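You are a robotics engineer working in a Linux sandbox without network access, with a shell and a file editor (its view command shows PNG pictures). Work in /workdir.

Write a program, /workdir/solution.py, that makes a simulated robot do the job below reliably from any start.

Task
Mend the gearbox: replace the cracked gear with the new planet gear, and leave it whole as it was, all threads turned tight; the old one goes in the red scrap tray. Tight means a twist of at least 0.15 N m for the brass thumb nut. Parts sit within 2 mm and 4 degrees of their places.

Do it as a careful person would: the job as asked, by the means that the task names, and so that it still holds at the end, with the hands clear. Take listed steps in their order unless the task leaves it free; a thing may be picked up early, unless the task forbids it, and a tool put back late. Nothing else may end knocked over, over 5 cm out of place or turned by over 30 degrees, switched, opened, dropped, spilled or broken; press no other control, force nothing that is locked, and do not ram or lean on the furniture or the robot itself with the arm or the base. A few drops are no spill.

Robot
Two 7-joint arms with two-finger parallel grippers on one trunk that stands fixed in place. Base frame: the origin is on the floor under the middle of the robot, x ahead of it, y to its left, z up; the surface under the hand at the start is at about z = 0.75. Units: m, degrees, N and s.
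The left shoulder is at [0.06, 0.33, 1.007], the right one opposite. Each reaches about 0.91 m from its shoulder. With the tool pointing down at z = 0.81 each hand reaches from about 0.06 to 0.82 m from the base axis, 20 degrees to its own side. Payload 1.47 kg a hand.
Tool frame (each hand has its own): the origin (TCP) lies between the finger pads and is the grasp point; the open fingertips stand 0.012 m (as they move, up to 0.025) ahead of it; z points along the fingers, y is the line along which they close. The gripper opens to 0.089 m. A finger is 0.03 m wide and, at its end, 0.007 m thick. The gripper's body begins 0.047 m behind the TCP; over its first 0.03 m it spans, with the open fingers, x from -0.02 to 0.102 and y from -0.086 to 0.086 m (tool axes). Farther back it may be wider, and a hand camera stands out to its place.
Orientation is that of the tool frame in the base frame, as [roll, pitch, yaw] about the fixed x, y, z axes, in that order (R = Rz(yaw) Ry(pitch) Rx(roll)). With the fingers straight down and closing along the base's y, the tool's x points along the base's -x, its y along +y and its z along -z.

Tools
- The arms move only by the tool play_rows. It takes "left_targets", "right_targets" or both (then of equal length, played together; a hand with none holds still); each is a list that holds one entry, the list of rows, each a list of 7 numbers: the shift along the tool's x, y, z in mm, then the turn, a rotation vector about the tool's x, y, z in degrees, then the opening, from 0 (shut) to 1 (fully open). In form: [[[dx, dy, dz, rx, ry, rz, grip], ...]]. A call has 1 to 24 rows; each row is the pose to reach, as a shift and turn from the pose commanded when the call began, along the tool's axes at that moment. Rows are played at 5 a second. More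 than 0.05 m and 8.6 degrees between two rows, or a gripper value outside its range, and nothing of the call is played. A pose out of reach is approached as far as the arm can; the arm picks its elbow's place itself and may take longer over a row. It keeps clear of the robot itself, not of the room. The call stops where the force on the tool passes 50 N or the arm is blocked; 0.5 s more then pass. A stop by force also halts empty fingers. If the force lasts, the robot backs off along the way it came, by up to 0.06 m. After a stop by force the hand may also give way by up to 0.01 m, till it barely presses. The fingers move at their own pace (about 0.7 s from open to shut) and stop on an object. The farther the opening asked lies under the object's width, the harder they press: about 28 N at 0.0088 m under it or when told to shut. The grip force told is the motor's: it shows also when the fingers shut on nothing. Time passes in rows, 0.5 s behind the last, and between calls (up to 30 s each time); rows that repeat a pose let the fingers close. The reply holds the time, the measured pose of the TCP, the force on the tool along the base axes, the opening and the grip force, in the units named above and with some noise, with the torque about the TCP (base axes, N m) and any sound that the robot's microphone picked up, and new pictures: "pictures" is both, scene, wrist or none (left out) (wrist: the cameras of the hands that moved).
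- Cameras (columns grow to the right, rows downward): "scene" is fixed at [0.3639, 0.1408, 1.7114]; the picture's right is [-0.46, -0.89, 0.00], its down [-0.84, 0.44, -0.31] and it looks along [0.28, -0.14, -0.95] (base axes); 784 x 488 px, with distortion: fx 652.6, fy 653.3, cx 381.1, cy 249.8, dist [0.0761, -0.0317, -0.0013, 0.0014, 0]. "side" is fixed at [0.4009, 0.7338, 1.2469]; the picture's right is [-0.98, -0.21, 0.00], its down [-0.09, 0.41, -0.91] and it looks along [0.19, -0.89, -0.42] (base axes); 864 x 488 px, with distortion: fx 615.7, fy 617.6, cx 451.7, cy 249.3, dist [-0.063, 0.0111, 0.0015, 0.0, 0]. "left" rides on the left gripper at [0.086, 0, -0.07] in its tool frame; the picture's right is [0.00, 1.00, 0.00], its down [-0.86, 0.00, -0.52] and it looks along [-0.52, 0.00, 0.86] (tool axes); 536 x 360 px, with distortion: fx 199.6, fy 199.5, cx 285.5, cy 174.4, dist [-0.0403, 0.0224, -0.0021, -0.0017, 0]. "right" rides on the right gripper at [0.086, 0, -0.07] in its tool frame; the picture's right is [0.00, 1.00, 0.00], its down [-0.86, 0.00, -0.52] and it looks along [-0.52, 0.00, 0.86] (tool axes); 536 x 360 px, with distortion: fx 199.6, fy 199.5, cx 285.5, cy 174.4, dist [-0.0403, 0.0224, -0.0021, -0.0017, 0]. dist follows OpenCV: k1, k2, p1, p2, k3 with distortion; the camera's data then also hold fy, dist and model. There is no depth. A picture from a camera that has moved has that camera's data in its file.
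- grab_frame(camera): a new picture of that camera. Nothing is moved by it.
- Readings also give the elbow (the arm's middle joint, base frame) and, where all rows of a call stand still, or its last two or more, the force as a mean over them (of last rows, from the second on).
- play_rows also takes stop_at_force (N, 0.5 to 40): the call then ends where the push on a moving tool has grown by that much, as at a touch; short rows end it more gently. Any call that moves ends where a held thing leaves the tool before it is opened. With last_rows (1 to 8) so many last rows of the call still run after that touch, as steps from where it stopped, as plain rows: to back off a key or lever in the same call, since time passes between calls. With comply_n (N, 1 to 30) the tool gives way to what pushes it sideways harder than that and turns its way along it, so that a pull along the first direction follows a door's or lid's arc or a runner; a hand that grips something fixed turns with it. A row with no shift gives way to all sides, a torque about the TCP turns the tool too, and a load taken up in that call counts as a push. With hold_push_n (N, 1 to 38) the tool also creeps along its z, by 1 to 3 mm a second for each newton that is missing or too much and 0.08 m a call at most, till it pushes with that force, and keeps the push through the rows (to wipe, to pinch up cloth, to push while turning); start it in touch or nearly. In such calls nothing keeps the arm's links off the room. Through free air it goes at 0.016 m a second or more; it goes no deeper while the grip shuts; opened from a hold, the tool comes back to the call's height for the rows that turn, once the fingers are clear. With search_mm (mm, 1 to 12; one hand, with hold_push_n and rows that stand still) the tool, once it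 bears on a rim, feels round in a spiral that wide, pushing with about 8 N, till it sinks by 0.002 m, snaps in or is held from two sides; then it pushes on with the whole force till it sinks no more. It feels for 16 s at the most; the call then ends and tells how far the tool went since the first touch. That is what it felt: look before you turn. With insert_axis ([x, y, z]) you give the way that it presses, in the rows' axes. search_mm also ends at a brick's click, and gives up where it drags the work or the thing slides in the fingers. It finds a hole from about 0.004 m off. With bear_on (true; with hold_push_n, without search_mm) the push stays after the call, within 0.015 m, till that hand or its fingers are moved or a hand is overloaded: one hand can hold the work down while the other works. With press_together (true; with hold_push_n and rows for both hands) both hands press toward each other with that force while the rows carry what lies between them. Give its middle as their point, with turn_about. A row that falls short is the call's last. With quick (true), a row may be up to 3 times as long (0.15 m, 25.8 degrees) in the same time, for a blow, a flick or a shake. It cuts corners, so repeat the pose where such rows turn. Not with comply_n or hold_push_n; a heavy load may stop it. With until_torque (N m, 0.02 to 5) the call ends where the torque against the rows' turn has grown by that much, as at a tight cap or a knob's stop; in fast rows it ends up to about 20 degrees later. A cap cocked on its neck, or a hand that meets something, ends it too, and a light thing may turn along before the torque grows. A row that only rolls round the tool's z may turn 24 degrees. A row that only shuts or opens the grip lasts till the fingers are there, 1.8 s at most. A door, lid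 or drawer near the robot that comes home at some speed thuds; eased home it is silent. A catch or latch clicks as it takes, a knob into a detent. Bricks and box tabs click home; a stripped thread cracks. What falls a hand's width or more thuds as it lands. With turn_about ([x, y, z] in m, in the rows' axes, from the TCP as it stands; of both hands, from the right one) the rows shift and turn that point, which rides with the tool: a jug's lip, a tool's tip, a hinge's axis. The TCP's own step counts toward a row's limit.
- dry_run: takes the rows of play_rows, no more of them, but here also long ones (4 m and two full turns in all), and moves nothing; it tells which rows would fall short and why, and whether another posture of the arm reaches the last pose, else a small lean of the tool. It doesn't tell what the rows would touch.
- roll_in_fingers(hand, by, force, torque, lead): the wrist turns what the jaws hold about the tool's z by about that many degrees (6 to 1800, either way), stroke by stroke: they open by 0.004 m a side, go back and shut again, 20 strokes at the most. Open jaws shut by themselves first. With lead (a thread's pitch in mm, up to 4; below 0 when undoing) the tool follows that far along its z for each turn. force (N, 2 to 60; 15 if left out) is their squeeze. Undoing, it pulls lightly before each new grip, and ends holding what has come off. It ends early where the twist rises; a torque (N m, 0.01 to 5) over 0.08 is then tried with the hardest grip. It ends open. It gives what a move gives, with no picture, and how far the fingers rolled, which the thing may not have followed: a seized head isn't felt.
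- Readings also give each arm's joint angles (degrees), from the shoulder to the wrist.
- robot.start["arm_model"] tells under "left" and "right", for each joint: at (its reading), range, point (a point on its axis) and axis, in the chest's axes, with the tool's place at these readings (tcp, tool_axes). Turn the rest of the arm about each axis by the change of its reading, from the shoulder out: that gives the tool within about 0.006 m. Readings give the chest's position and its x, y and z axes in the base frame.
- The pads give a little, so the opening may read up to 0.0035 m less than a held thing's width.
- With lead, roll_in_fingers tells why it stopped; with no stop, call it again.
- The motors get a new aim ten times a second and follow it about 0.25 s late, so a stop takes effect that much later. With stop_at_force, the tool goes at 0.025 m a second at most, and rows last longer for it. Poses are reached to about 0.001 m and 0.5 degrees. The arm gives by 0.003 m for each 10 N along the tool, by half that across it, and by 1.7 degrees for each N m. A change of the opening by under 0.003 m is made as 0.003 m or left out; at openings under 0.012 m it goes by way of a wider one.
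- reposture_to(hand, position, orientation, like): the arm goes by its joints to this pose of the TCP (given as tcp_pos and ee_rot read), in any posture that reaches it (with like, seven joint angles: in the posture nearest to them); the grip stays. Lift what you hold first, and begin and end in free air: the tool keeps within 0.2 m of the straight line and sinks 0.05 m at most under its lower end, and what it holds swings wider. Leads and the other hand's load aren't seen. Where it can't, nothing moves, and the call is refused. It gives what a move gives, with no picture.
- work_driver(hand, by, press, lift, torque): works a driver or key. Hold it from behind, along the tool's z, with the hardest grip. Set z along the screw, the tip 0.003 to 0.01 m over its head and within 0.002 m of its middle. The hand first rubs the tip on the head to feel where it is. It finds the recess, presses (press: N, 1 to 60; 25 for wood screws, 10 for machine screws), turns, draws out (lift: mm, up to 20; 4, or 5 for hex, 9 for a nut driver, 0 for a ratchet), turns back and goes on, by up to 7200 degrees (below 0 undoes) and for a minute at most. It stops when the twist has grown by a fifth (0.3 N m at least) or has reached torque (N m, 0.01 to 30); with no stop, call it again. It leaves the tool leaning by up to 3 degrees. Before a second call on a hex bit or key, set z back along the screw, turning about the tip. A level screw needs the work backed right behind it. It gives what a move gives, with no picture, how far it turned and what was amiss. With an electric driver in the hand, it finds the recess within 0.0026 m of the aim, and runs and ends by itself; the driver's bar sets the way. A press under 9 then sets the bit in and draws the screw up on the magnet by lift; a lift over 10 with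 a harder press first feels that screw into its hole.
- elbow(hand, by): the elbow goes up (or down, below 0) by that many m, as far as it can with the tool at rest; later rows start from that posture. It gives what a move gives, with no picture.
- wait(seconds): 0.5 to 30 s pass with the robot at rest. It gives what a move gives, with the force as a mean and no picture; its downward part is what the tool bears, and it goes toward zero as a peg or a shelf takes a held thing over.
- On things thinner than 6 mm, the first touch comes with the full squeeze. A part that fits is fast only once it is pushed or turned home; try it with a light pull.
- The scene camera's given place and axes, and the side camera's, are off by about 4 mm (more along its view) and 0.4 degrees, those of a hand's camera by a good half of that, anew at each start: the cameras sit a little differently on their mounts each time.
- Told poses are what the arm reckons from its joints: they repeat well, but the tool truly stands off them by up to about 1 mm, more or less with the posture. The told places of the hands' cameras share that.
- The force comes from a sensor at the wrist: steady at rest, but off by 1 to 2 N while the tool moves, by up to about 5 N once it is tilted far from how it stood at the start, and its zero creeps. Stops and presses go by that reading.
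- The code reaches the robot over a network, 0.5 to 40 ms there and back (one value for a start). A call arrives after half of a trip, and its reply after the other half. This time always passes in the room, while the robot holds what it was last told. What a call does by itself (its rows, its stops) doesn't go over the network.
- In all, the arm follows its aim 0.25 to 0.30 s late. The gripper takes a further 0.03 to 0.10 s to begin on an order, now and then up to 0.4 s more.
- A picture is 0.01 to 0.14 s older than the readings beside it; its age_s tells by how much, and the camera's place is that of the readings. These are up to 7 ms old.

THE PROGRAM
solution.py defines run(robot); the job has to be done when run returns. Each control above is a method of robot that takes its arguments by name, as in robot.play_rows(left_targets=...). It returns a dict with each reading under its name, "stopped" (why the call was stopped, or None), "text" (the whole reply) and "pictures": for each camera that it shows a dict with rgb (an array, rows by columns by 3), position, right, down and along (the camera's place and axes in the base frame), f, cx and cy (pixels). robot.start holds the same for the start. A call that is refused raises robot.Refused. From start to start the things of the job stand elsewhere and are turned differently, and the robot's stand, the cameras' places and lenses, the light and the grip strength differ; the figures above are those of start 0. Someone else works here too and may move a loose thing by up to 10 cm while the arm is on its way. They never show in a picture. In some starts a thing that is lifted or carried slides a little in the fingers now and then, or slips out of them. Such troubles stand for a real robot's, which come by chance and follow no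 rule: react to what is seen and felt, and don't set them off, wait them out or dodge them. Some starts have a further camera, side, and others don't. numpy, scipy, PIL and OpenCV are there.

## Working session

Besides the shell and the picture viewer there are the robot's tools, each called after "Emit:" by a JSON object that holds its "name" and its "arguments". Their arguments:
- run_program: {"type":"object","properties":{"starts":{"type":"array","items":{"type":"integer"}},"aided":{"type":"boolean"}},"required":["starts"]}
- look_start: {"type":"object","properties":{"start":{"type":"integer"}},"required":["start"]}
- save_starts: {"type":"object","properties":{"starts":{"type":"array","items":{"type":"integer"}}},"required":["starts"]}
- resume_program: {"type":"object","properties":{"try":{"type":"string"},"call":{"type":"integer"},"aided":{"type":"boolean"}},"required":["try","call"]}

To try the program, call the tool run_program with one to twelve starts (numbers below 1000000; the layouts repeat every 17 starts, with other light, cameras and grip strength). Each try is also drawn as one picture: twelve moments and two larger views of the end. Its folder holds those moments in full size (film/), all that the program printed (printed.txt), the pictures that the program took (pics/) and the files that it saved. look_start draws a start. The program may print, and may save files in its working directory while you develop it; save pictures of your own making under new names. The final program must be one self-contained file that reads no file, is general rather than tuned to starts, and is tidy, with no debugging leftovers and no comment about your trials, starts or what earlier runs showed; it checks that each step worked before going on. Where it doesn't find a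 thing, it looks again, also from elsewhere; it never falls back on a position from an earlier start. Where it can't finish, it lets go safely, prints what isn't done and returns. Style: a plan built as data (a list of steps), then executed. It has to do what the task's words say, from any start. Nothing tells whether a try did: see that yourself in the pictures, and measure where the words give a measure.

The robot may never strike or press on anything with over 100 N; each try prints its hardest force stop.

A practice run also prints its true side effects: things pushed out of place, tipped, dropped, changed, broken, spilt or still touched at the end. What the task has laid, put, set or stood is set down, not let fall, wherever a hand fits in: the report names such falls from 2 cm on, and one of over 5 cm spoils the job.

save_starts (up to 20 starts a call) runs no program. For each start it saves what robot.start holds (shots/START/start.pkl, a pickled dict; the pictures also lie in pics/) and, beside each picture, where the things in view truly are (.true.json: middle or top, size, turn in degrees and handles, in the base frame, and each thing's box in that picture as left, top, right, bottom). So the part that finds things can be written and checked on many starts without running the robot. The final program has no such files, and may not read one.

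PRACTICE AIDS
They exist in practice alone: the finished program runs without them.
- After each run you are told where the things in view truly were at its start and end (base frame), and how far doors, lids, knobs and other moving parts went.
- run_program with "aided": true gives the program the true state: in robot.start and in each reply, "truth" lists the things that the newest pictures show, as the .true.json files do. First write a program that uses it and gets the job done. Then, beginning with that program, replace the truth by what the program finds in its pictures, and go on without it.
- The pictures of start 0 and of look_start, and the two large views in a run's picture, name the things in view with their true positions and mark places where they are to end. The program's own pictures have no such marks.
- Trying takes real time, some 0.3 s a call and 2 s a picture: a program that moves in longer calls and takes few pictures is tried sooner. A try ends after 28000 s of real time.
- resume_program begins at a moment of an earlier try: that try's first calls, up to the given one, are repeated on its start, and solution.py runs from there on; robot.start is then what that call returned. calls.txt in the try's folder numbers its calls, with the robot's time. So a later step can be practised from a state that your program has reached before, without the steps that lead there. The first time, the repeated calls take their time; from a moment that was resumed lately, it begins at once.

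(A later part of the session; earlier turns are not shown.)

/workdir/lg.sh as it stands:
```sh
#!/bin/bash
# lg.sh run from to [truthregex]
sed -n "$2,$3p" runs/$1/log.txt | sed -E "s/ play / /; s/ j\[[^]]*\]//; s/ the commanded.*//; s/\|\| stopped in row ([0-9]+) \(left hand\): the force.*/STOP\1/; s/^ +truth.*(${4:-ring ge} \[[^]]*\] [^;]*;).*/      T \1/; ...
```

```bash
cd /workdir && n=$(wc -l < runs/021_start38/log.txt); ./lg.sh 021_start38 $((n-26)) $n "brass t"; ./ev.py 021_start33 | cut -c1-170
```

```text
 fit_pose(,third nut,(pic489,pic492,pic495,pic499),[477.2 -79.7 761.7]) = (0.963,[477.  -87.4 761.4],axis[04  1.    02])
 best_pinch(,third nut) = (27.69,left,[476.6 -78.2 759.8],272.3,25,0.0378)
 #500 t894 l n1 [0.3,0.2,-10.0,0,0.1,-0.1,0.4] -> [486.4,-53.9,909.8] [180.0,-0.1,75.1] F[-0.6,-0.2,0.1] T0.0 w38.1 
 #501 t895 l n3 [-10.2,-8.3,-0.1,0,-0.1,-17.2,0.4] -> [476.3,-61.5,909.7] [179.9,0,92.3] F[-0.6,-0.1,-0.6] T0.01 w38.1 
 #502 t896 l n4 [10.6,-0.1,2.3,0,-25.0,0,0.4] -> [475.1,-51.0,908.4] [179.8,25.2,92.0] F[-0.5,0.2,-0.7] T0.03 w38.1 
 #503 t901 l n9 [37.8,0,80.8,0,0,0,0.4] -> [475.7,-51.1,818.6] [179.8,25.1,92.0] F[-0.1,-0.1,-0.7] T0.01 w38.1 stop_at_force=6
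 #504 t903 l n4 [0,0,32.0,0,0,0,0.4] -> [475.6,-64.4,789.5] [179.8,25.1,92.0] F[-0.3,0,-0.6] T0.03 w38.1 stop_at_force=4
 #505 t905 l n8 [0,0.1,8.0,0,0,0,0.4] -> [476.1,-68.1,781.8] [179.9,25.1,92.0] F[-0.2,0,-0.7] T0.02 w38.1 stop_at_force=3
 #506 t906 l n1 [0,0,0,0,0,0,0] -> [476.2,-68.1,782.0] [179.9,25.1,92.5] F[-0.5,0.1,-0.4] T0.05 w23.1 
 #507 t908 l n9 [-0.2,0.1,-39.6,0,0,0,0] -> [475.5,-50.9,818.4] [179.8,25.0,92.5] F[-0.3,0.1,-0.9] T0.01 w23.1 stop_at_force=12
 take_stray(,third nut,(27.69,left,[476.6 -78.2 759.8],272.3,25,0.0378)) = None
 free_spot(,third nut,[508.8 -39.9 752.1],) = [466.3 -29.8 752.1]
 #508 t910 l n3 [-30.5,0.1,-66.1,0,0,-0.1,0] -> [475.4,-50.6,890.8] [179.9,25.0,92.5] F[-0.1,-0.1,-0.9] T0.01 w23.1 
 #509 t911 l n4 [-10.2,-0.1,2.5,0,25.0,0,0] -> [476.7,-61.6,892.6] [-180.0,-0.1,92.5] F[-0.6,-0.1,-0.7] T0.0 w23.1 
 #510 t913 l n4 [33.8,-7.3,-0.4,0,0,27.5,0] -> [467.5,-28.0,894.2] [-179.9,0,65.1] F[0,-0.3,-0.3] T0.0 w23.1 
 #511 t915 l n9 [-21.6,0,12.6,0,60.0,0,0] -> [458.5,-47.5,881.3] [179.7,-60.1,65.4] F[-0.5,0.4,-0.2] T09 w23.1 
 #512 t919 l n8 [-67.9,-0.1,39.2,0,0,0,0] -> [458.1,-47.6,802.7] [179.8,-60.0,65.3] F[-0.5,0.4,0.1] T08 w23.1 stop_at_force=6
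 #513 t923 l n17 [-14.3,0.1,8.2,0.1,0,-0.1,0] -> [458.0,-47.5,785.8] [179.8,-60.0,65.3] F[-0.4,0.2,0] T06 w23.1 stop_at_force=2.5
 #514 t926 l n17 [-14.2,0,8.3,-0.1,0,0.1,0] -> [458.2,-47.9,775.8] [179.8,-60.0,65.3] F[-0.2,0.1,0.6] T02 w23.1 stop_at_force=2.5 STOP14
 #515 t927 l n1 [0,0,0,0,0,0,0.4] -> [458.2,-47.9,775.8] [179.8,-60.0,65.3] F[-0.3,0,0.1] T04 w35.2 
 #516 t929 l n4 [88.2,0.3,-50.9,0.2,0,0,0.4] -> [458.4,-47.3,877.5] [-179.3,-59.9,64.5] F[-0.6,0.3,0.4] T-0.1 w35.2 
 set_down(,left,[466.3 -29.8 752.1]) = None
 #517 t930 l n4 [92.9,-0.5,-53.0,-0.7,-0.1,0.3,0.4] -> [458.9,-47.0,954.6] [-179.6,-59.8,64.1] F[-0.7,0.4,0.6] T-0.11 w35.2  || left hand out of reach,approached as far as the arm can: row 3
 #518 t931 l n8 [21.6,-0.1,12.4,-0.4,-59.8,0.2,0.4] -> [459.1,-47.2,954.3] [-179.6,-59.9,64.2] F[-0.7,0.5,0.6] T-0.12 w35.2  || left hand out of reach,approached as far as the arm can: row 1
 #519 t934 l n11 [0,0,0,0,0,240.4,0.4] -> [458.2,-47.2,954.1] [123.7,24.9,170.1] F[-0.8,0.3,0.7] T-0.11 w35.2 
 retrieve(,third nut) !! Refused('row 1 steps farther than a row can; nothing moved')
PRINT stopped: row 1 steps farther than a row can; nothing moved; not done: screw on nut 3 and tighten it,look the work over,stand back
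== runs/021_start33
 195[5] PRINT trying again: the second nut slipped out of the fingers
  fit (1.143,[406.5 203.7 765.4],axis[ 0.02 -0.02 -1. ]) | true brass t [406, 204, 757] -175/180
 241[5]  best_pinch(,second nut) = (115.1,left,[407.8 212.1 766.5],262.9,-60,0.03803) [0.2s]
  fit (1.139,[430. 97.8 765.3],axis[ 0.01 -0.02 -1. ]) | true brass t [430, 98, 757] 172/180
 308[5]  best_pinch(,second nut) = (115.5,left,[433.9 105.5 766.4],244.2,-60,0.03797) [0.2s]
  fit (1.184,[426.3 59.5 765.3],axis[-0. -0.03 -1. ]) | true brass t [430, 98, 757] 172/180
 367[5]  best_pinch(,second nut) = (114.5,left,[430. 67. 766.4],244.8,-60,0.03792) [0.2s]
  fit (1.159,[434.6 81.8 765.3],axis[-0.01 -0.04 -1. ]) | true brass t [434, 82, 757] -30/180
 435[5]  best_pinch(,second nut) = (114.1,left,[438.7 89. 766.5],241.3,-60,0.03795) [0.2s]
  fit (1.216,[431.3 91.8 765.5],axis[ 0.01 -0.06 -1. ]) | true brass t [431, 92, 757] 171/180
 503[5]  best_pinch(,second nut) = (113.7,left,[434.8 99.3 766.7],247.4,-60,0.03809) [0.2s]
 513[5]  take_stray(,second nut,(113.7,left,[434.8 99.3 766.7],247.4,-60,0.03809)) !! Again('the fingers did not get hold of the second nut')
 514[5]  retrieve(,second nut) !! Again('the fingers did not get hold of the second nut')
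 515[5] PRINT trying again: the fingers did not get hold of the second nut
  fit (1.286,[440. -5.7 765.3],axis[ 0.03 -0.02 -1. ]) | true brass t [431, 92, 757] 171/180
 554[5]  best_pinch(,second nut) = (123.5,left,[431.4 3.1 761.7],135,35,0.03793) [0.4s]
  fit (0.7827,[420.9 69.1 761.2],axis[-0.57 0.82 0.01]) | true brass t [416, 76, 762] -144/90
 621[5]  best_pinch(,second nut) = (28.27,left,[415.7 76.6 759.5],304.9,25,0.0378) [0.1s]
  fit (1.21,[439.3 76.5 751.4],axis[-0.21 0.19 0.96]) | true brass t [436, 79, 757] 162/0
 942[13] PRINT trying again: the second nut slipped out of the fingers
  fit (1.197,[451.7 100. 766.3],axis[ 0.12 -0.04 -0.99]) | true brass t [452, 100, 759] 98/172
 985[13]  best_pinch(,second nut) = (120.1,left,[452.6 106.9 761.5],92.87,35,0.03885) [0.7s]
  fit (1.232,[434.4 95.2 750.6],axis[-0.09 0.1 0.99]) | true brass t [432, 97, 757] -115/0
 1199[16] PRINT the gearbox is mended
```

```bash
cd /workdir; ls; wc -l src/*; cat lg.sh; ./lg.sh 021_start30 300 380
```

```text
build.py
cases.pkl
dev.py
e.py
e1.py
e2.py
ed.py
ev.py
exp1.py
exp2.py
exp3.py
exp4.py
exp5.py
exp6.py
exp7.py
explib.py
inject.py
lg.sh
meas_cases.pkl
mounts8.pkl
pics
runs
shots
solution.py
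src
src_v1
src_v2
start0
summ.py
surveys.py
t.py
t_a.py
t_b.py
t_bench.py
t_c.py
t_cal.py
t_col.py
t_false.py
t_fit.py
t_gear.py
t_meas.py
t_pocket.py
t_re.py
t_ring.py
t_room.py
t_show.py
t_teeth.py
t_tray.py
t_votes.py
tools.py
tray_cases.pkl
v
x1.py
x_data.py
x_drop.py
   38 src/00_head.py
  141 src/10_view.py
   63 src/20_find.py
  275 src/30_parts.py
  263 src/40_arm.py
  280 src/50_bench.py
  163 src/55_stray.py
  118 src/56_retrieve.py
  403 src/60_steps.py
   92 src/70_plan.py
   79 src/90_dev.py
 1915 total
#!/bin/bash
# lg.sh run from to [truthregex]
sed -n "$2,$3p" runs/$1/log.txt | sed -E "s/ play / /; s/ j\[[^]]*\]//; s/ the commanded.*//; s/\|\| stopped in row ([0-9]+) \(left hand\): the force.*/STOP\1/; s/^ +truth.*(${4:-ring ge} \[[^]]*\] [^;]*;).*/      T \1/; s/ \[[0-9.]+s\]$//; s/-0\.0/0/g; s/([ \[])0\.0/\10/g; s/, /,/g; s/^ +/ /" | cut -c1-${W:-190}
 #218 t366 l n6 [0,-0.1,52.0,0,0,0,0.3] -> [572.7,5.0,837.8] [180.0,0.1,-60.2] F[0.2,0.2,-0.6] T0.0 w24.8 stop_at_force=6
 #219 t367 l n1 [0,0,0,0,0,0,0] -> [572.7,5.0,837.9] [180.0,0.1,-60.2] F[0.2,0.2,-0.4] T0.0 w17.7 
 #220 t370 l n9 [0.1,0.1,-41.9,0,0,0,0] -> [572.4,4.3,880.3] [180.0,0,-60.2] F[-0.1,0.1,-0.8] T0.0 w17.7 stop_at_force=12
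 #221 t372 l n7 [-99.3,-21.6,0.1,0,0,-50.1,0] -> [541.5,101.2,879.8] [-179.9,-0.1,-9.7] F[0.1,-0.4,-1.2] T01 w17.7 
 #222 t372 grab  camera=left || taken
 T ring ge [586,-20,811] -90/0;
 measure(scrap tray,pic222,[541.9 101.3 752. ],0.02) = ([544.6 100.6 752. ],162.6)
 #223 t373 l n2 [0,0,0,0,0,-39.7,0] -> [541.9,101.4,880.3] [-179.9,-0.1,29.6] F[0.3,-0.1,-0.7] T0.0 w17.7 
 #224 t375 l n7 [3.8,0,0,0,-0.1,-45.3,0] -> [545.2,103.5,879.6] [179.9,0.2,75.2] F[0.2,0,-0.8] T0.01 w17.7 
 #225 t376 l n2 [0.1,0,58.0,0,0,0,0] -> [545.3,103.0,822.2] [179.9,0.2,75.1] F[0.1,-0.3,-0.6] T0.0 w17.7 
 #226 t377 l n3 [0.1,0,22.0,0,0,0,0] -> [545.0,103.3,799.8] [-180.0,0.2,75.1] F[0.3,0.2,-0.9] T0.0 w17.7 stop_at_force=6
 #227 t380 l n16 [0,0,16.0,0,0,0,0] -> [545.3,103.0,792.8] [179.9,0.2,75.1] F[0,-0.1,-0.3] T0.01 w17.7 stop_at_force=2.5 STOP10
 #228 t381 l n1 [0,0,0,0,0,0,0.3] -> [545.2,103.0,792.8] [179.9,0.2,75.1] F[-0.1,0,-0.6] T0.01 w28.7 
 #229 t382 l n4 [-0.4,0.1,-97.2,0.1,0,0,0.3] -> [545.3,103.2,890.4] [179.9,0.2,75.1] F[0.2,0.1,-0.8] T0.0 w28.7 
 set_down(,left,[544.6 100.6 755. ]) = None
 #230 t385 l n9 [0,0,0,0,0,205.4,0.4] -> [545.5,103.7,890.2] [-179.9,-0.2,-130.7] F[0,0,-0.9] T0.0 w36.0 
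 #231 t387 l n6 [-11.8,-15.3,0.1,-0.2,-0.1,44.9,0.4] -> [564.8,102.2,889.5] [-180.0,-0.2,-175.4] F[0.1,0.1,-0.7] T0.01 w36.0 
 #232 t388 l n2 [0,0,0,0,0,0,0.4] -> [564.6,102.3,889.6] [-180.0,-0.2,-175.3] F[0,0.2,-0.7] T0.0 w36.0 pictures=wrist
 T ring ge [586,-20,811] -90/0;
 measure(scrap tray,pic232,[544.6 100.6 752. ],0.018) = ([541.7 101.1 752. ],162.6)
 look_closely(,scrap tray,[544.6 100.6 752. ]) = (pic232,True)
 locate(,scrap tray) = pic232
STEP 10 fit_new_gear[] after call 232 t388
 #233 t390 l n8 [154.3,-167.2,0,0,-0.1,-45.0,0.4] -> [424.1,-76.9,890.4] [179.9,-0.1,-130.5] F[0.1,-0.2,-0.5] T0.0 w36.0 
 #234 t391 l n3 [0,0,0,0,0,-60.2,0.4] -> [424.2,-76.7,890.0] [-179.9,0,-70.1] F[0.2,0.2,-0.4] T01 w36.0 
 #235 t392 l n1 [0.1,-0.1,0,0,0,0,0.4] -> [424.2,-76.7,889.7] [-180.0,0,-70.3] F[0.1,0.1,-0.7] T01 w36.0 
 #236 t393 l n2 [0,0,0,0,0,0,0.4] -> [424.2,-76.7,889.8] [-180.0,0,-70.3] F[0,0.1,-0.7] T0.0 w36.0 pictures=wrist
 T ring ge [586,-20,811] -90/0;
 teeth(new gear,pic236,[426.6 -90.2 752. ]) = 1.366
 measure(new gear,pic236,[430.2 -92.9 752. ],0.018) = ([426.6 -90.2 752. ],1.366)
 look_closely(,new gear,[430.2 -92.9 752. ]) = (pic236,True)
 locate(,new gear) = pic236
 #237 t394 l n1 [16.4,2.3,-0.1,0,0,-1.4,0.3] -> [427.2,-92.4,890.2] [180.0,0,-68.8] F[0,0.1,-0.7] T0.0 w28.7 
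 #238 t399 l n10 [0.1,0,99.0,0,0,0,0.3] -> [427.8,-92.9,791.1] [180.0,0,-68.8] F[-0.2,0.1,-0.5] T0.0 w28.7 stop_at_force=6
 #239 t401 l n12 [0,0,11.0,0,0,0,0.3] -> [427.9,-92.8,785.3] [180.0,0,-68.8] F[-0.1,0.1,-0.1] T0.0 w28.7 stop_at_force=2.5 STOP9
 #240 t402 l n1 [0.2,0.3,-2.0,0,0,0,0.3] -> [427.6,-93.0,787.3] [180.0,0,-68.8] F[0.3,0.2,-0.8] T01 w28.7 
 #241 t403 l n1 [0,0,0,0,0,0,0] -> [427.6,-93.0,787.3] [180.0,0,-68.8] F[0.3,0.3,-0.8] T0.0 w17.7 
 take(,new gear,(0.1603,left,[427.7 -93.  752. ],111.2,0)) = None
 #242 t405 l n4 [-0.1,0.1,-91.5,0,0,0,0] -> [426.7,-93.1,879.1] [180.0,0,-68.8] F[0.3,0.1,-0.8] T0.01 w17.7 
 #243 t406 l n6 [-38.5,-170.6,0,0,0,-8.7,0] -> [572.4,3.9,879.0] [179.9,0,-60.1] F[-0.2,-0.2,-0.5] T0.01 w17.7 
 #244 t406 grab  camera=left || taken
 T ring ge [586,-20,811] -90/0;
 teeth(new gear,pic244,[571.    5.7 843.3]) = 9.253
 measure(new gear,pic244,[571.    6.5 843.3],0.007) = ([571.    5.7 843.3],9.253)
 measure_held(new gear,pic244,[571.    6.5 843.3],10.07) = ([571.    5.7 843.3],9.253)
 study_grasp(left) = None
 present(,[571.2   7.1 801. ],119.9) = None
 #245 t407 l n1 [-0.8,-0.5,-0.2,0,0,-0.8,0] -> [572.2,5.6,878.8] [179.9,0,-59.3] F[0,0.1,-0.9] T0.0 w17.7 
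 #246 t409 l n2 [0.1,0,17.2,0,0,0,0] -> [572.7,5.4,862.1] [179.9,0,-59.3] F[0,0.1,-0.7] T0.0 w17.7 stop_at_force=6
 #247 t412 l n15 [0,0,14.4,0,0,0,0] -> [572.8,4.7,847.6] [179.9,0,-59.3] F[0,-0.2,-0.7] T0.0 w17.7 stop_at_force=2.5
 #248 t414 l n14 [-0.1,0,13.7,0,0,0,0] -> [572.8,4.7,846.0] [179.9,0,-59.3] F[0.6,-1.0,-1.3] T0.01 w17.7 stop_at_force=2.5 STOP4
 #249 t414 l n1 [0,0,-2.0,0.1,0,0,0] -> [572.7,4.8,849.0] [180.0,-0.2,-59.3] F[1.7,-2.0,-1.1] T0.0 w17.7 
 #250 t415 l n1 [-0.7,-0.3,-1.0,0,0,-3.0,0] -> [572.9,4.9,849.1] [179.9,-0.1,-56.5] F[1.2,-2.5,-1.1] T0.0 w17.7 
 #251 t417 l n16 [0.6,0.1,15.2,0,0,0,0] -> [573.0,4.8,843.8] [-180.0,0.1,-56.4] F[0.5,-0.9,-0.9] T0.0 w17.7 stop_at_force=2.5 STOP8
 #252 t418 l n1 [0,0,-2.0,0,0,0,0] -> [572.7,4.7,845.5] [180.0,-0.1,-56.4] F[2.2,-2.4,-2.0] T0.01 w17.7 
 #253 t419 l n1 [-0.7,0.2,0.3,0,0.1,5.9,0] -> [572.4,4.8,846.1] [-179.9,-0.4,-62.2] F[1.8,-2.4,-1.3] T0.0 w17.7 
 #254 t421 l n13 [0.5,0.2,11.7,0,0,0,0] -> [572.4,4.7,842.6] [-179.9,-0.5,-62.2] F[2.3,-2.7,-2.1] T01 w17.7 stop_at_force=2.5 STOP7
 #255 t422 l n1 [0,0,-2.0,-0.1,0,0,0] -> [572.4,4.6,844.5] [-179.9,-0.6,-62.2] F[2.7,-3.1,-2.0] T01 w17.7 
 #256 t423 l n2 [-0.5,-0.6,0.1,0,-0.5,-8.9,0] -> [573.0,4.8,845.5] [-179.9,-0.1,-53.3] F[2.9,-4.0,-1.7] T0.0 w17.7 
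 #257 t424 l n12 [0.7,0.2,10.7,0,0,0,0] -> [573.0,4.7,843.1] [-179.9,0.2,-53.2] F[0.9,-1.1,-1.3] T0.0 w17.7 stop_at_force=2.5 STOP6
 #258 t425 l n1 [0,0,-2.0,-0.1,0,0,0] -> [572.7,4.9,845.1] [-179.9,0.1,-53.2] F[2.0,-2.4,-1.9] T0.0 w17.7 
 #259 t426 l n2 [-0.7,0.2,0,0,0.2,12.1,0] -> [572.2,4.7,846.2] [-179.7,-0.4,-65.3] F[2.8,-4.0,-2.2] T0.0 w17.7 
 #260 t428 l n13 [0.5,0.3,11.3,0,0,0,0] -> [572.4,4.8,842.1] [179.9,-0.6,-65.4] F[2.9,-3.3,-2.3] T0.0 w17.7 stop_at_force=2.5 STOP8
 #261 t429 l n1 [0,0,-2.0,0.1,0,0,0] -> [572.2,4.5,843.9] [-179.7,-0.2,-65.4] F[2.0,-3.1,-1.3] T01 w17.7 
 #262 t430 l n3 [-0.5,-0.8,0.2,0.1,-0.6,-15.1,0] -> [573.0,4.8,844.7] [-179.9,0.1,-50.4] F[2.4,-4.3,-1.7] T0.0 w17.7 
 #263 t432 l n11 [0.6,0.3,10.1,0,0,0,0] -> [573.1,4.8,840.1] [-179.8,0.2,-50.3] F[2.9,-3.2,-2.1] T0.01 w17.7 stop_at_force=2.5 STOP7
 #264 t433 l n1 [0,-0.1,-2.0,-0.2,0,0,0] -> [572.8,4.8,841.3] [-179.8,0.2,-50.3] F[2.9,-3.2,-2.3] T0.01 w17.7 
 #265 t434 l n3 [-0.8,0.5,0.8,0,0.2,18.0,0] -> [572.2,4.6,842.3] [179.9,0,-68.1] F[3.5,-4.3,-1.6] T01 w17.7 
 #266 t436 l n9 [0.5,0.3,7.5,0,0,0,0] -> [572.4,4.5,838.5] [180.0,-0.1,-68.1] F[2.5,-3.0,-1.4] T0.0 w17.7 stop_at_force=2.5 STOP9
 #267 t438 l n1 [0,0,0,0,0,0,0.3] -> [572.4,4.5,838.4] [179.9,0,-68.1] F[0.3,0,-0.9] T0.0 w28.7 
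 #268 t440 l n7 [0,0,6.1,0,-0.1,0,0.3] -> [571.6,6.3,836.1] [179.9,0,-68.1] F[0.2,0,-0.5] T0.01 w28.7 stop_at_force=2.5 STOP6
 #269 t441 l n2 [0,0.1,-53.9,0.1,0,0,0.3] -> [571.2,6.1,889.4] [-179.9,0.2,-68.1] F[-0.3,0.2,-1.1] T0.0 w28.7 
STEP 11 fit_cover[] after call 269 t441
 #270 t443 l n7 [-48.3,130.7,-0.1,0,0,45.0,0.4] -> [432.5,2.6,890.0] [180.0,0.4,-113.3] F[0.2,-0.1,-0.9] T0.0 w36.0 
 #271 t444 l n4 [0,0,0,0,0,77.2,0.4] -> [431.7,2.0,890.1] [179.8,0.1,169.4] F[0.1,0.1,-0.8] T0.0 w35.5 
 #272 t445 l n1 [0,0,0,0.1,0,-0.1,0.4] -> [431.9,2.1,890.4] [179.8,0.2,169.6] F[0.1,0.2,-0.9] T0.0 w36.0 
 #273 t446 l n2 [0,0,0,0,0,0,0.4] -> [431.9,2.1,890.3] [179.8,0.2,169.7] F[0.2,0.1,-0.9] T0.0 w36.0 pictures=wrist
 T ring ge [587,-12,817] -87/6;
 hints(cover,pic273,[387.   10.5 752. ],0.018,0.001) = ([386.   10.5 752. ])
 measure(cover,pic273,[387.   10.5 752. ],0.018) = ([386.2  10.6 752. ],-9.836)
 look_closely(,cover,[387.   10.5 749.9]) = (pic273,True)
```

```bash
cd /workdir; cat src/00_head.py src/40_arm.py
```

```text
"""Mend the planetary gearbox: swap its cracked gear for the new one and close it up again.

The job is the list that `make_plan` builds; `run` works through it. Lengths are in metres, angles in degrees.
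"""
from collections import namedtuple
from contextlib import suppress
from functools import lru_cache
from itertools import islice

import cv2
import numpy as np
from scipy.optimize import least_squares
from scipy.spatial.transform import Rotation

# The parts. Heights in the gearbox are counted from the surface that it stands on.
BENCH_Z = 0.752
MOTOR_RADIUS, PLATE_RADIUS, PLATE_LOW, PLATE_TOP = 0.028, 0.060, 0.043, 0.049
RING_RADIUS, RING_WALL, RING_TEETH, RING_TOP = 0.056, 0.0503, 0.046, 0.069
EAR_CIRCLE, EAR_RADIUS = 0.065, 0.009
SUN_RADIUS, SUN_HUB = 0.014, 0.0065
STUD_CIRCLE, STUD_RADIUS, STUD_TOP, PIN_RADIUS, PIN_TOP = 0.030, 0.0025, 0.083, 0.004, 0.070
GEAR_RADIUS, GEAR_TEETH, TEETH_HEIGHT, GEAR_HEIGHT = 0.020, 18, 0.009, 0.020
HUB_RADIUS, BORE_RADIUS = 0.00885, 0.0042
COVER_HEIGHT, COVER_TOP, COVER_INNER, COVER_HOLE = 0.008, 0.078, 0.048, 0.0028
BOSS_WIDTH, SPOKE_WIDTH = 0.0168, 0.011
NUT_RADIUS, NUT_HEIGHT, NUT_HOLE, NUT_TOP, THREAD_PITCH = 0.0114, 0.015, 0.0022, 0.093, 0.0008
COLLAR_RADIUS, COLLAR_HEIGHT = 0.0055, 0.005
TRAY_SIZE, TRAY_HEIGHT, TRAY_FLOOR = (0.100, 0.075), 0.022, 0.003

# Paints: hue, its spread, and the least saturation.
BLUE, GREEN, RED, ORANGE, BRASS = (232, 25, 0.22), (145, 35, 0.25), (3, 8, 0.45), (19, 8, 0.40), (43, 9, 0.52)
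PINK, WARM, PALE = (0, 12, 0.15), (30, 30, 0.12), "pale"

TWIST = 0.2         # N m to which the nuts are tightened
PIN_OPENING = 0.28  # how far the fingers open for a part that sits on the pins

UP = np.array([0.0, 0.0, 1.0])


# ---------------------------------------------------------------- one arm

class Halt(Exception):
    """The job cannot go on."""


class Trapped(Halt):
    """A fallen part cannot be got at while the cover is on."""


    """A step went wrong in a way that another attempt may mend."""


@lru_cache(maxsize=4096)
def pointing_down(yaw, lean=0.0):
    """Tool axes with the fingers down and the camera behind them, looking along `yaw`; `lean` tips them ahead."""
    return Rotation.from_euler("xyz", [180, lean, 180 + yaw], degrees=True)


def hand_gaps(points, tip, yaw, lean, opening):
    """How far each point is from the hand, which is taken as a few boxes that reach upward without end."""
    x, y, z = pointing_down(yaw, lean).inv().apply(points - tip).T
    jaw = opening * Arm.STROKE / 2
    boxes = [(-0.015, 0.015, jaw + 0.008, 0.0), (-0.015, 0.015, jaw + 0.018, 0.017), (-0.018, 0.018, jaw + 0.035, 0.04),
             (-0.02, 0.02, jaw + 0.05, 0.058), (-0.065, 0.07, 0.045, 0.1), (0.068, 0.105, 0.018, 0.072)]
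    return np.min([np.linalg.norm([np.maximum(back - x, x - front).clip(0), (abs(y) - side).clip(0), (z + low).clip(0)], axis=0)
                   for back, front, side, low in boxes], axis=0)


class Arm:
    """Moves are given for the point between the fingertips, with the hand's yaw and lean."""
    STROKE, TIP = 0.0888, 0.025
    LINKS, WRIST_OFFSET, WRIST_HEIGHT = 0.649, 0.076, 0.272

    def __init__(self, robot, name, readings):
        self.robot, self.name, self.readings = robot, name, readings
        self.side = 1 if name == "left" else -1
        self.shoulder = np.array([0.06, 0.33 * self.side, 1.007])
        self.mount = np.zeros(6)
        self.opening, self.parked, self.cramped = 1.0, False, False
        self.leans, self.most_swing = (0, 15), 180      # how far the hand may lean and roll; more swings the elbow out
        self.held, self.span = None, 0.0                # the part in the hand, and the fingers' width on it
        self.offset, self.shape = np.zeros(3), None     # its place and its surface, from the fingertips
        self.lag, self.upright = 0.0, 0.0               # its turn from the yaw, and the lean at which it is upright
        self.aim = (self.read("tcp_pos"), self.axes)    # the commanded pose, from which rows are counted

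    # what it reads

    def read(self, what):
        return np.array(self.readings[f"{self.name}_{what}"], float)

    @property
    def axes(self):
        return Rotation.from_euler("xyz", self.read("ee_rot"), degrees=True)

    @property
    def tip(self):
        return self.read("tcp_pos") + self.axes.apply([0, 0, self.TIP])

    @property
    def lean(self):
        return float(self.read("ee_rot")[1])

    @property
    def yaw(self):
        """The hand's yaw, counted on through the wrist's whole range."""
        rough = self.yaw_at(self.tip, self.read("joint angles")[6] + 180)
        return float(rough + wrap(self.read("ee_rot")[2] - 180 - rough))

    @property
    def width(self):
        return float(self.read("gripper_width"))

    @property
    def lowest(self):
        """Height of the fingers' lowest edge; they draw back a little as they open or shut."""
        drawn_back = np.interp(self.width, [0, 0.013, 0.023, 0.036, 0.053, 0.089], [0.7, 0, 0, 0.6, 2.8, 12.8]) / 1000
        return self.tip[2] + drawn_back - 0.015 * abs(np.sin(np.radians(self.lean)))

    # where it can go

    def yaw_at(self, point, swing):
        """The yaw at which the wrist is rolled `swing` degrees into its range of a little under one turn."""
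        return heading(point - self.shoulder) + self.side * swing

    def swing(self, point, yaw):
        return (self.side * (yaw - heading(point - self.shoulder))) % 360

    def spans(self, point, yaw, lean, spare):
        """Whether the arm is long enough for a pose, with so much to spare."""
        along = pointing_down(yaw, lean).apply([0, 0, 1])
        wrist = point - self.WRIST_HEIGHT * along - self.shoulder
        return np.hypot(wrist @ along, np.linalg.norm(np.cross(wrist, along)) - self.WRIST_OFFSET) < self.LINKS - spare

    def reaches(self, point, yaw, lean=0.0):
        margin = 12 + max(-1.2 * (lean + 10), 0.5 * (lean - 15), 0)
        wrist = point - self.WRIST_HEIGHT * pointing_down(yaw, lean).apply(UP)
        return self.spans(point, yaw, lean, 0.004) and margin <= self.swing(point, yaw) <= self.most_swing - margin and wrist[0] > 0.26

    def within_reach(self, point, yaw, lean=0.0, spare=0.004):
        """The point itself, or the nearest one toward the shoulder for which the arm is long enough."""
        nearer = (point - d * unit(heading(point - self.shoulder)) for d in np.arange(0, 0.5, 0.002))
        return next((p for p in nearer if self.spans(p, yaw, lean, spare)), point)

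    # moving

    def play(self, rows, **options):
        """Play rows, and return the reply. Raises Again if the part in the hand is lost on the way."""
        reply = self.robot.play_rows(**{f"{self.name}_targets": [[[*map(float, row), self.opening] for row in rows]]}, **options)
        self.readings.update(reply)
        self.parked = False
        place, axes = self.aim
        self.aim = (place + axes.apply(np.array(rows[-1][:3]) / 1000), axes * Rotation.from_rotvec(rows[-1][3:], degrees=True))
        short = "out of reach" in reply["text"]
        self.cramped |= short or abs(self.lean) > 17 or abs(self.read("joint angles")[0]) > 58
        if short or reply["stopped"] or "hold_push_n" in options or np.linalg.norm(self.read("tcp_pos") - self.aim[0]) > 0.005:
            self.follow(1.0)
        elif np.linalg.norm(self.read("force")) < 1.5:
            self.follow(0.15)
        if self.held and self.width < min(0.006, self.span / 2):
            part, self.held = self.held, None
            if not part.fitted:
                part.place, part.astray = self.grasp()[0], True
            raise Again(f"{part.name} slipped out of the fingers")
        return reply

    def follow(self, share):
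        """Draw the reckoning of the commanded pose toward the measured one."""
        place, axes = self.aim
        self.aim = (place + share * (self.read("tcp_pos") - place), axes * (axes.inv() * self.axes) ** share)

    def move(self, point, yaw=None, lean=None, step=0.03, **options):
        """Go straight to a pose, as far as the arm's length allows. Returns why the move was stopped, or None."""
        yaw = self.yaw if yaw is None else self.yaw_at(point, self.swing(point, yaw))
        first = np.array([*self.tip, self.yaw, self.lean])
        last = np.array([*point, yaw, self.lean if lean is None else lean])
        count = int(max(np.linalg.norm((last - first)[:3]) / step, np.linalg.norm((last - first)[3:]) / 7.5)) + 1
        for leg in np.array_split(np.linspace(first, last, count + 1)[1:], (count - 1) // 24 + 1):
            tcp, back, rows = self.aim[0], self.aim[1].inv(), []
            for pose in leg:
                axes, tip = pointing_down(*pose[3:]), self.within_reach(pose[:3], *pose[3:], spare=0.001)
                shift = back.apply(tip - axes.apply([0, 0, self.TIP]) - tcp)
                rows.append([*1000 * shift, *(back * axes).as_rotvec(degrees=True)])
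            stopped = self.play(rows, **options)["stopped"]
            if stopped or np.linalg.norm(self.tip - tip) > 0.01:
                return stopped or "it fell short"
        return None

    def spin(self, by, rise=0.0, step=24.0, **options):
        """Roll about the fingers' axis, anticlockwise as seen from above."""
        count = int(np.ceil(abs(by) / step))
        return self.play([[0, 0, -1000 * rise * f, 0, 0, -by * f] for f in np.arange(1, count + 1) / count], **options)["stopped"]

    def travel(self, point, yaw, lean=0.0):
        """Go through free air to a pose above the work: up first, about level, and with long rolls made near the robot."""
        if self.tip[2] < point[2] - 0.003:
            self.rise(point[2])
        if abs(self.lean) > 17:
            self.move(self.tip, lean=0)
        if abs(lean) > 17:
            self.travel(point, yaw)
        point = self.within_reach(point, yaw, lean)
        roll = self.yaw_at(point, self.swing(point, yaw)) - self.yaw
        spare = np.sign(roll) * (abs(roll) - 45) if abs(roll) > 60 and max(abs(lean), abs(self.lean)) < 2 else 0
        late = spare if point[0] < self.tip[0] else 0
        if spare and not late:
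            self.spin(spare)
        stopped = self.move(point, yaw - late, lean)
        if late and not stopped:
            stopped = self.spin(late) or self.move(point, yaw, lean)
        if stopped:
            raise Again(f"the {self.name} hand did not get where it was sent")

    def rise(self, height, **options):
        """Go straight up out of the work, then in toward the shoulder if the arm is too short for more."""
        tip, yaw, lean = self.tip, self.yaw, self.lean
        top = self.within_reach(at(tip, height), yaw, lean)
        if apart(top, tip) > 0 and height > tip[2] + 0.03:
            self.move(tip + UP * 0.025, **options)
        return self.move(top, **options)

    def lower(self, point, yaw, lean=0.0):
        """Come down to a pose, ready to stop at anything in the way."""
        for stage in ([point + UP * 0.02] if apart(point, self.tip) > 0.004 and self.tip[2] > point[2] + 0.03 else []) + [point]:
            if self.move(stage, yaw, lean, step=0.01, stop_at_force=6):
                raise Again(f"something was in the way of the {self.name} hand")

    def touch(self, point, yaw, lean=0.0, force=2.5):
        """Feel down toward a pose; tells whether something was met."""
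        return bool(self.move(point, yaw, lean, step=0.001, stop_at_force=force))

    def grip(self, opening):
        self.opening = opening
        self.play([np.zeros(6)])

    def look(self):
        """A picture from the hand's camera, once the arm is at rest."""
        reply = self.play([np.zeros(6)] * 2, pictures="wrist")
        return View(reply["pictures"][self.name], self.mount)

    def glance(self):
        """A picture without waiting, good for what the hand holds."""
        return View(self.robot.grab_frame(camera=self.name)["pictures"][self.name], self.mount)

    def tuck_elbow(self):
        """Swing the elbow in toward the trunk, away from whatever stands beside the robot."""
        with suppress(self.robot.Refused):
            self.readings.update(self.robot.reposture_to(
                hand=self.name, position=self.read("tcp_pos").tolist(), orientation=self.read("ee_rot").tolist(),
                like=[-15.0, -20.0, 30.0, 115.0, 10.0, 80.0, -160.0]))
        self.follow(1.0)
        self.cramped = False

    def park(self):
        """Stand by, high up in front of the shoulder."""
        if not self.parked:
            spot = self.shoulder + [0.32, -0.04 * self.side, 0.11]
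            if self.tip[2] < BENCH_Z + 0.2:
                self.rise(BENCH_Z + 0.22)
            if abs(self.lean) > 2:
                self.move(self.tip, lean=0)
            if self.swing(self.tip, self.yaw) > 90:
                self.spin(self.yaw_at(self.tip, 45) - self.yaw)
            if self.move(spot, self.yaw_at(spot, 35), 0):
                self.tuck_elbow()
                self.move(spot, self.yaw_at(spot, 35), 0)
            self.parked = True

    # the part in the hand

    def seize(self, part, least=None, most=None):
        """Shut the fingers on a part, and check by their width that it is between them."""
        opening = self.opening
        self.grip(0.0)
        if not (least or part.width - 0.004) < self.width < (most or part.width + 0.002):
            self.grip(max(opening, part.opening))
            part.fitted, part.astray = False, part.astray or part.fitted
            raise Again(f"the fingers did not get hold of {part.name}")
        self.held, self.span, self.shape = part, self.width, self.axes.inv().apply(part.points() - self.tip)
        self.note_grasp(part.place, part.turn, part.tipped(self.yaw))

    def note_grasp(self, place, turn, tipped=0.0):
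        self.offset, self.lag, self.upright = self.axes.inv().apply(place - self.tip), turn - self.yaw, self.lean + tipped

    def grasp(self):
        """Place and turn of the part in the hand."""
        return self.tip + self.axes.apply(self.offset), self.yaw + self.lag

    def tip_for(self, place, yaw, lean=0.0):
        """Where the fingertips are when the part in the hand is at `place`."""
        return place - pointing_down(yaw, lean).apply(self.offset)

    def tip_over(self, spot, yaw, lean):
        """Where the fingertips are when they, or the part in the hand, come down on a spot."""
        shape = pointing_down(yaw, lean).apply(self.shape)
        return spot - at(shape.mean(0), min(shape[:, 2].min(), -0.015 * abs(np.sin(np.radians(lean)))))

    def release(self):
        part, self.held = self.held, None
        part.place, part.turn = self.grasp()
        self.grip(max(part.opening, (self.span + 0.01) / self.STROKE))
```

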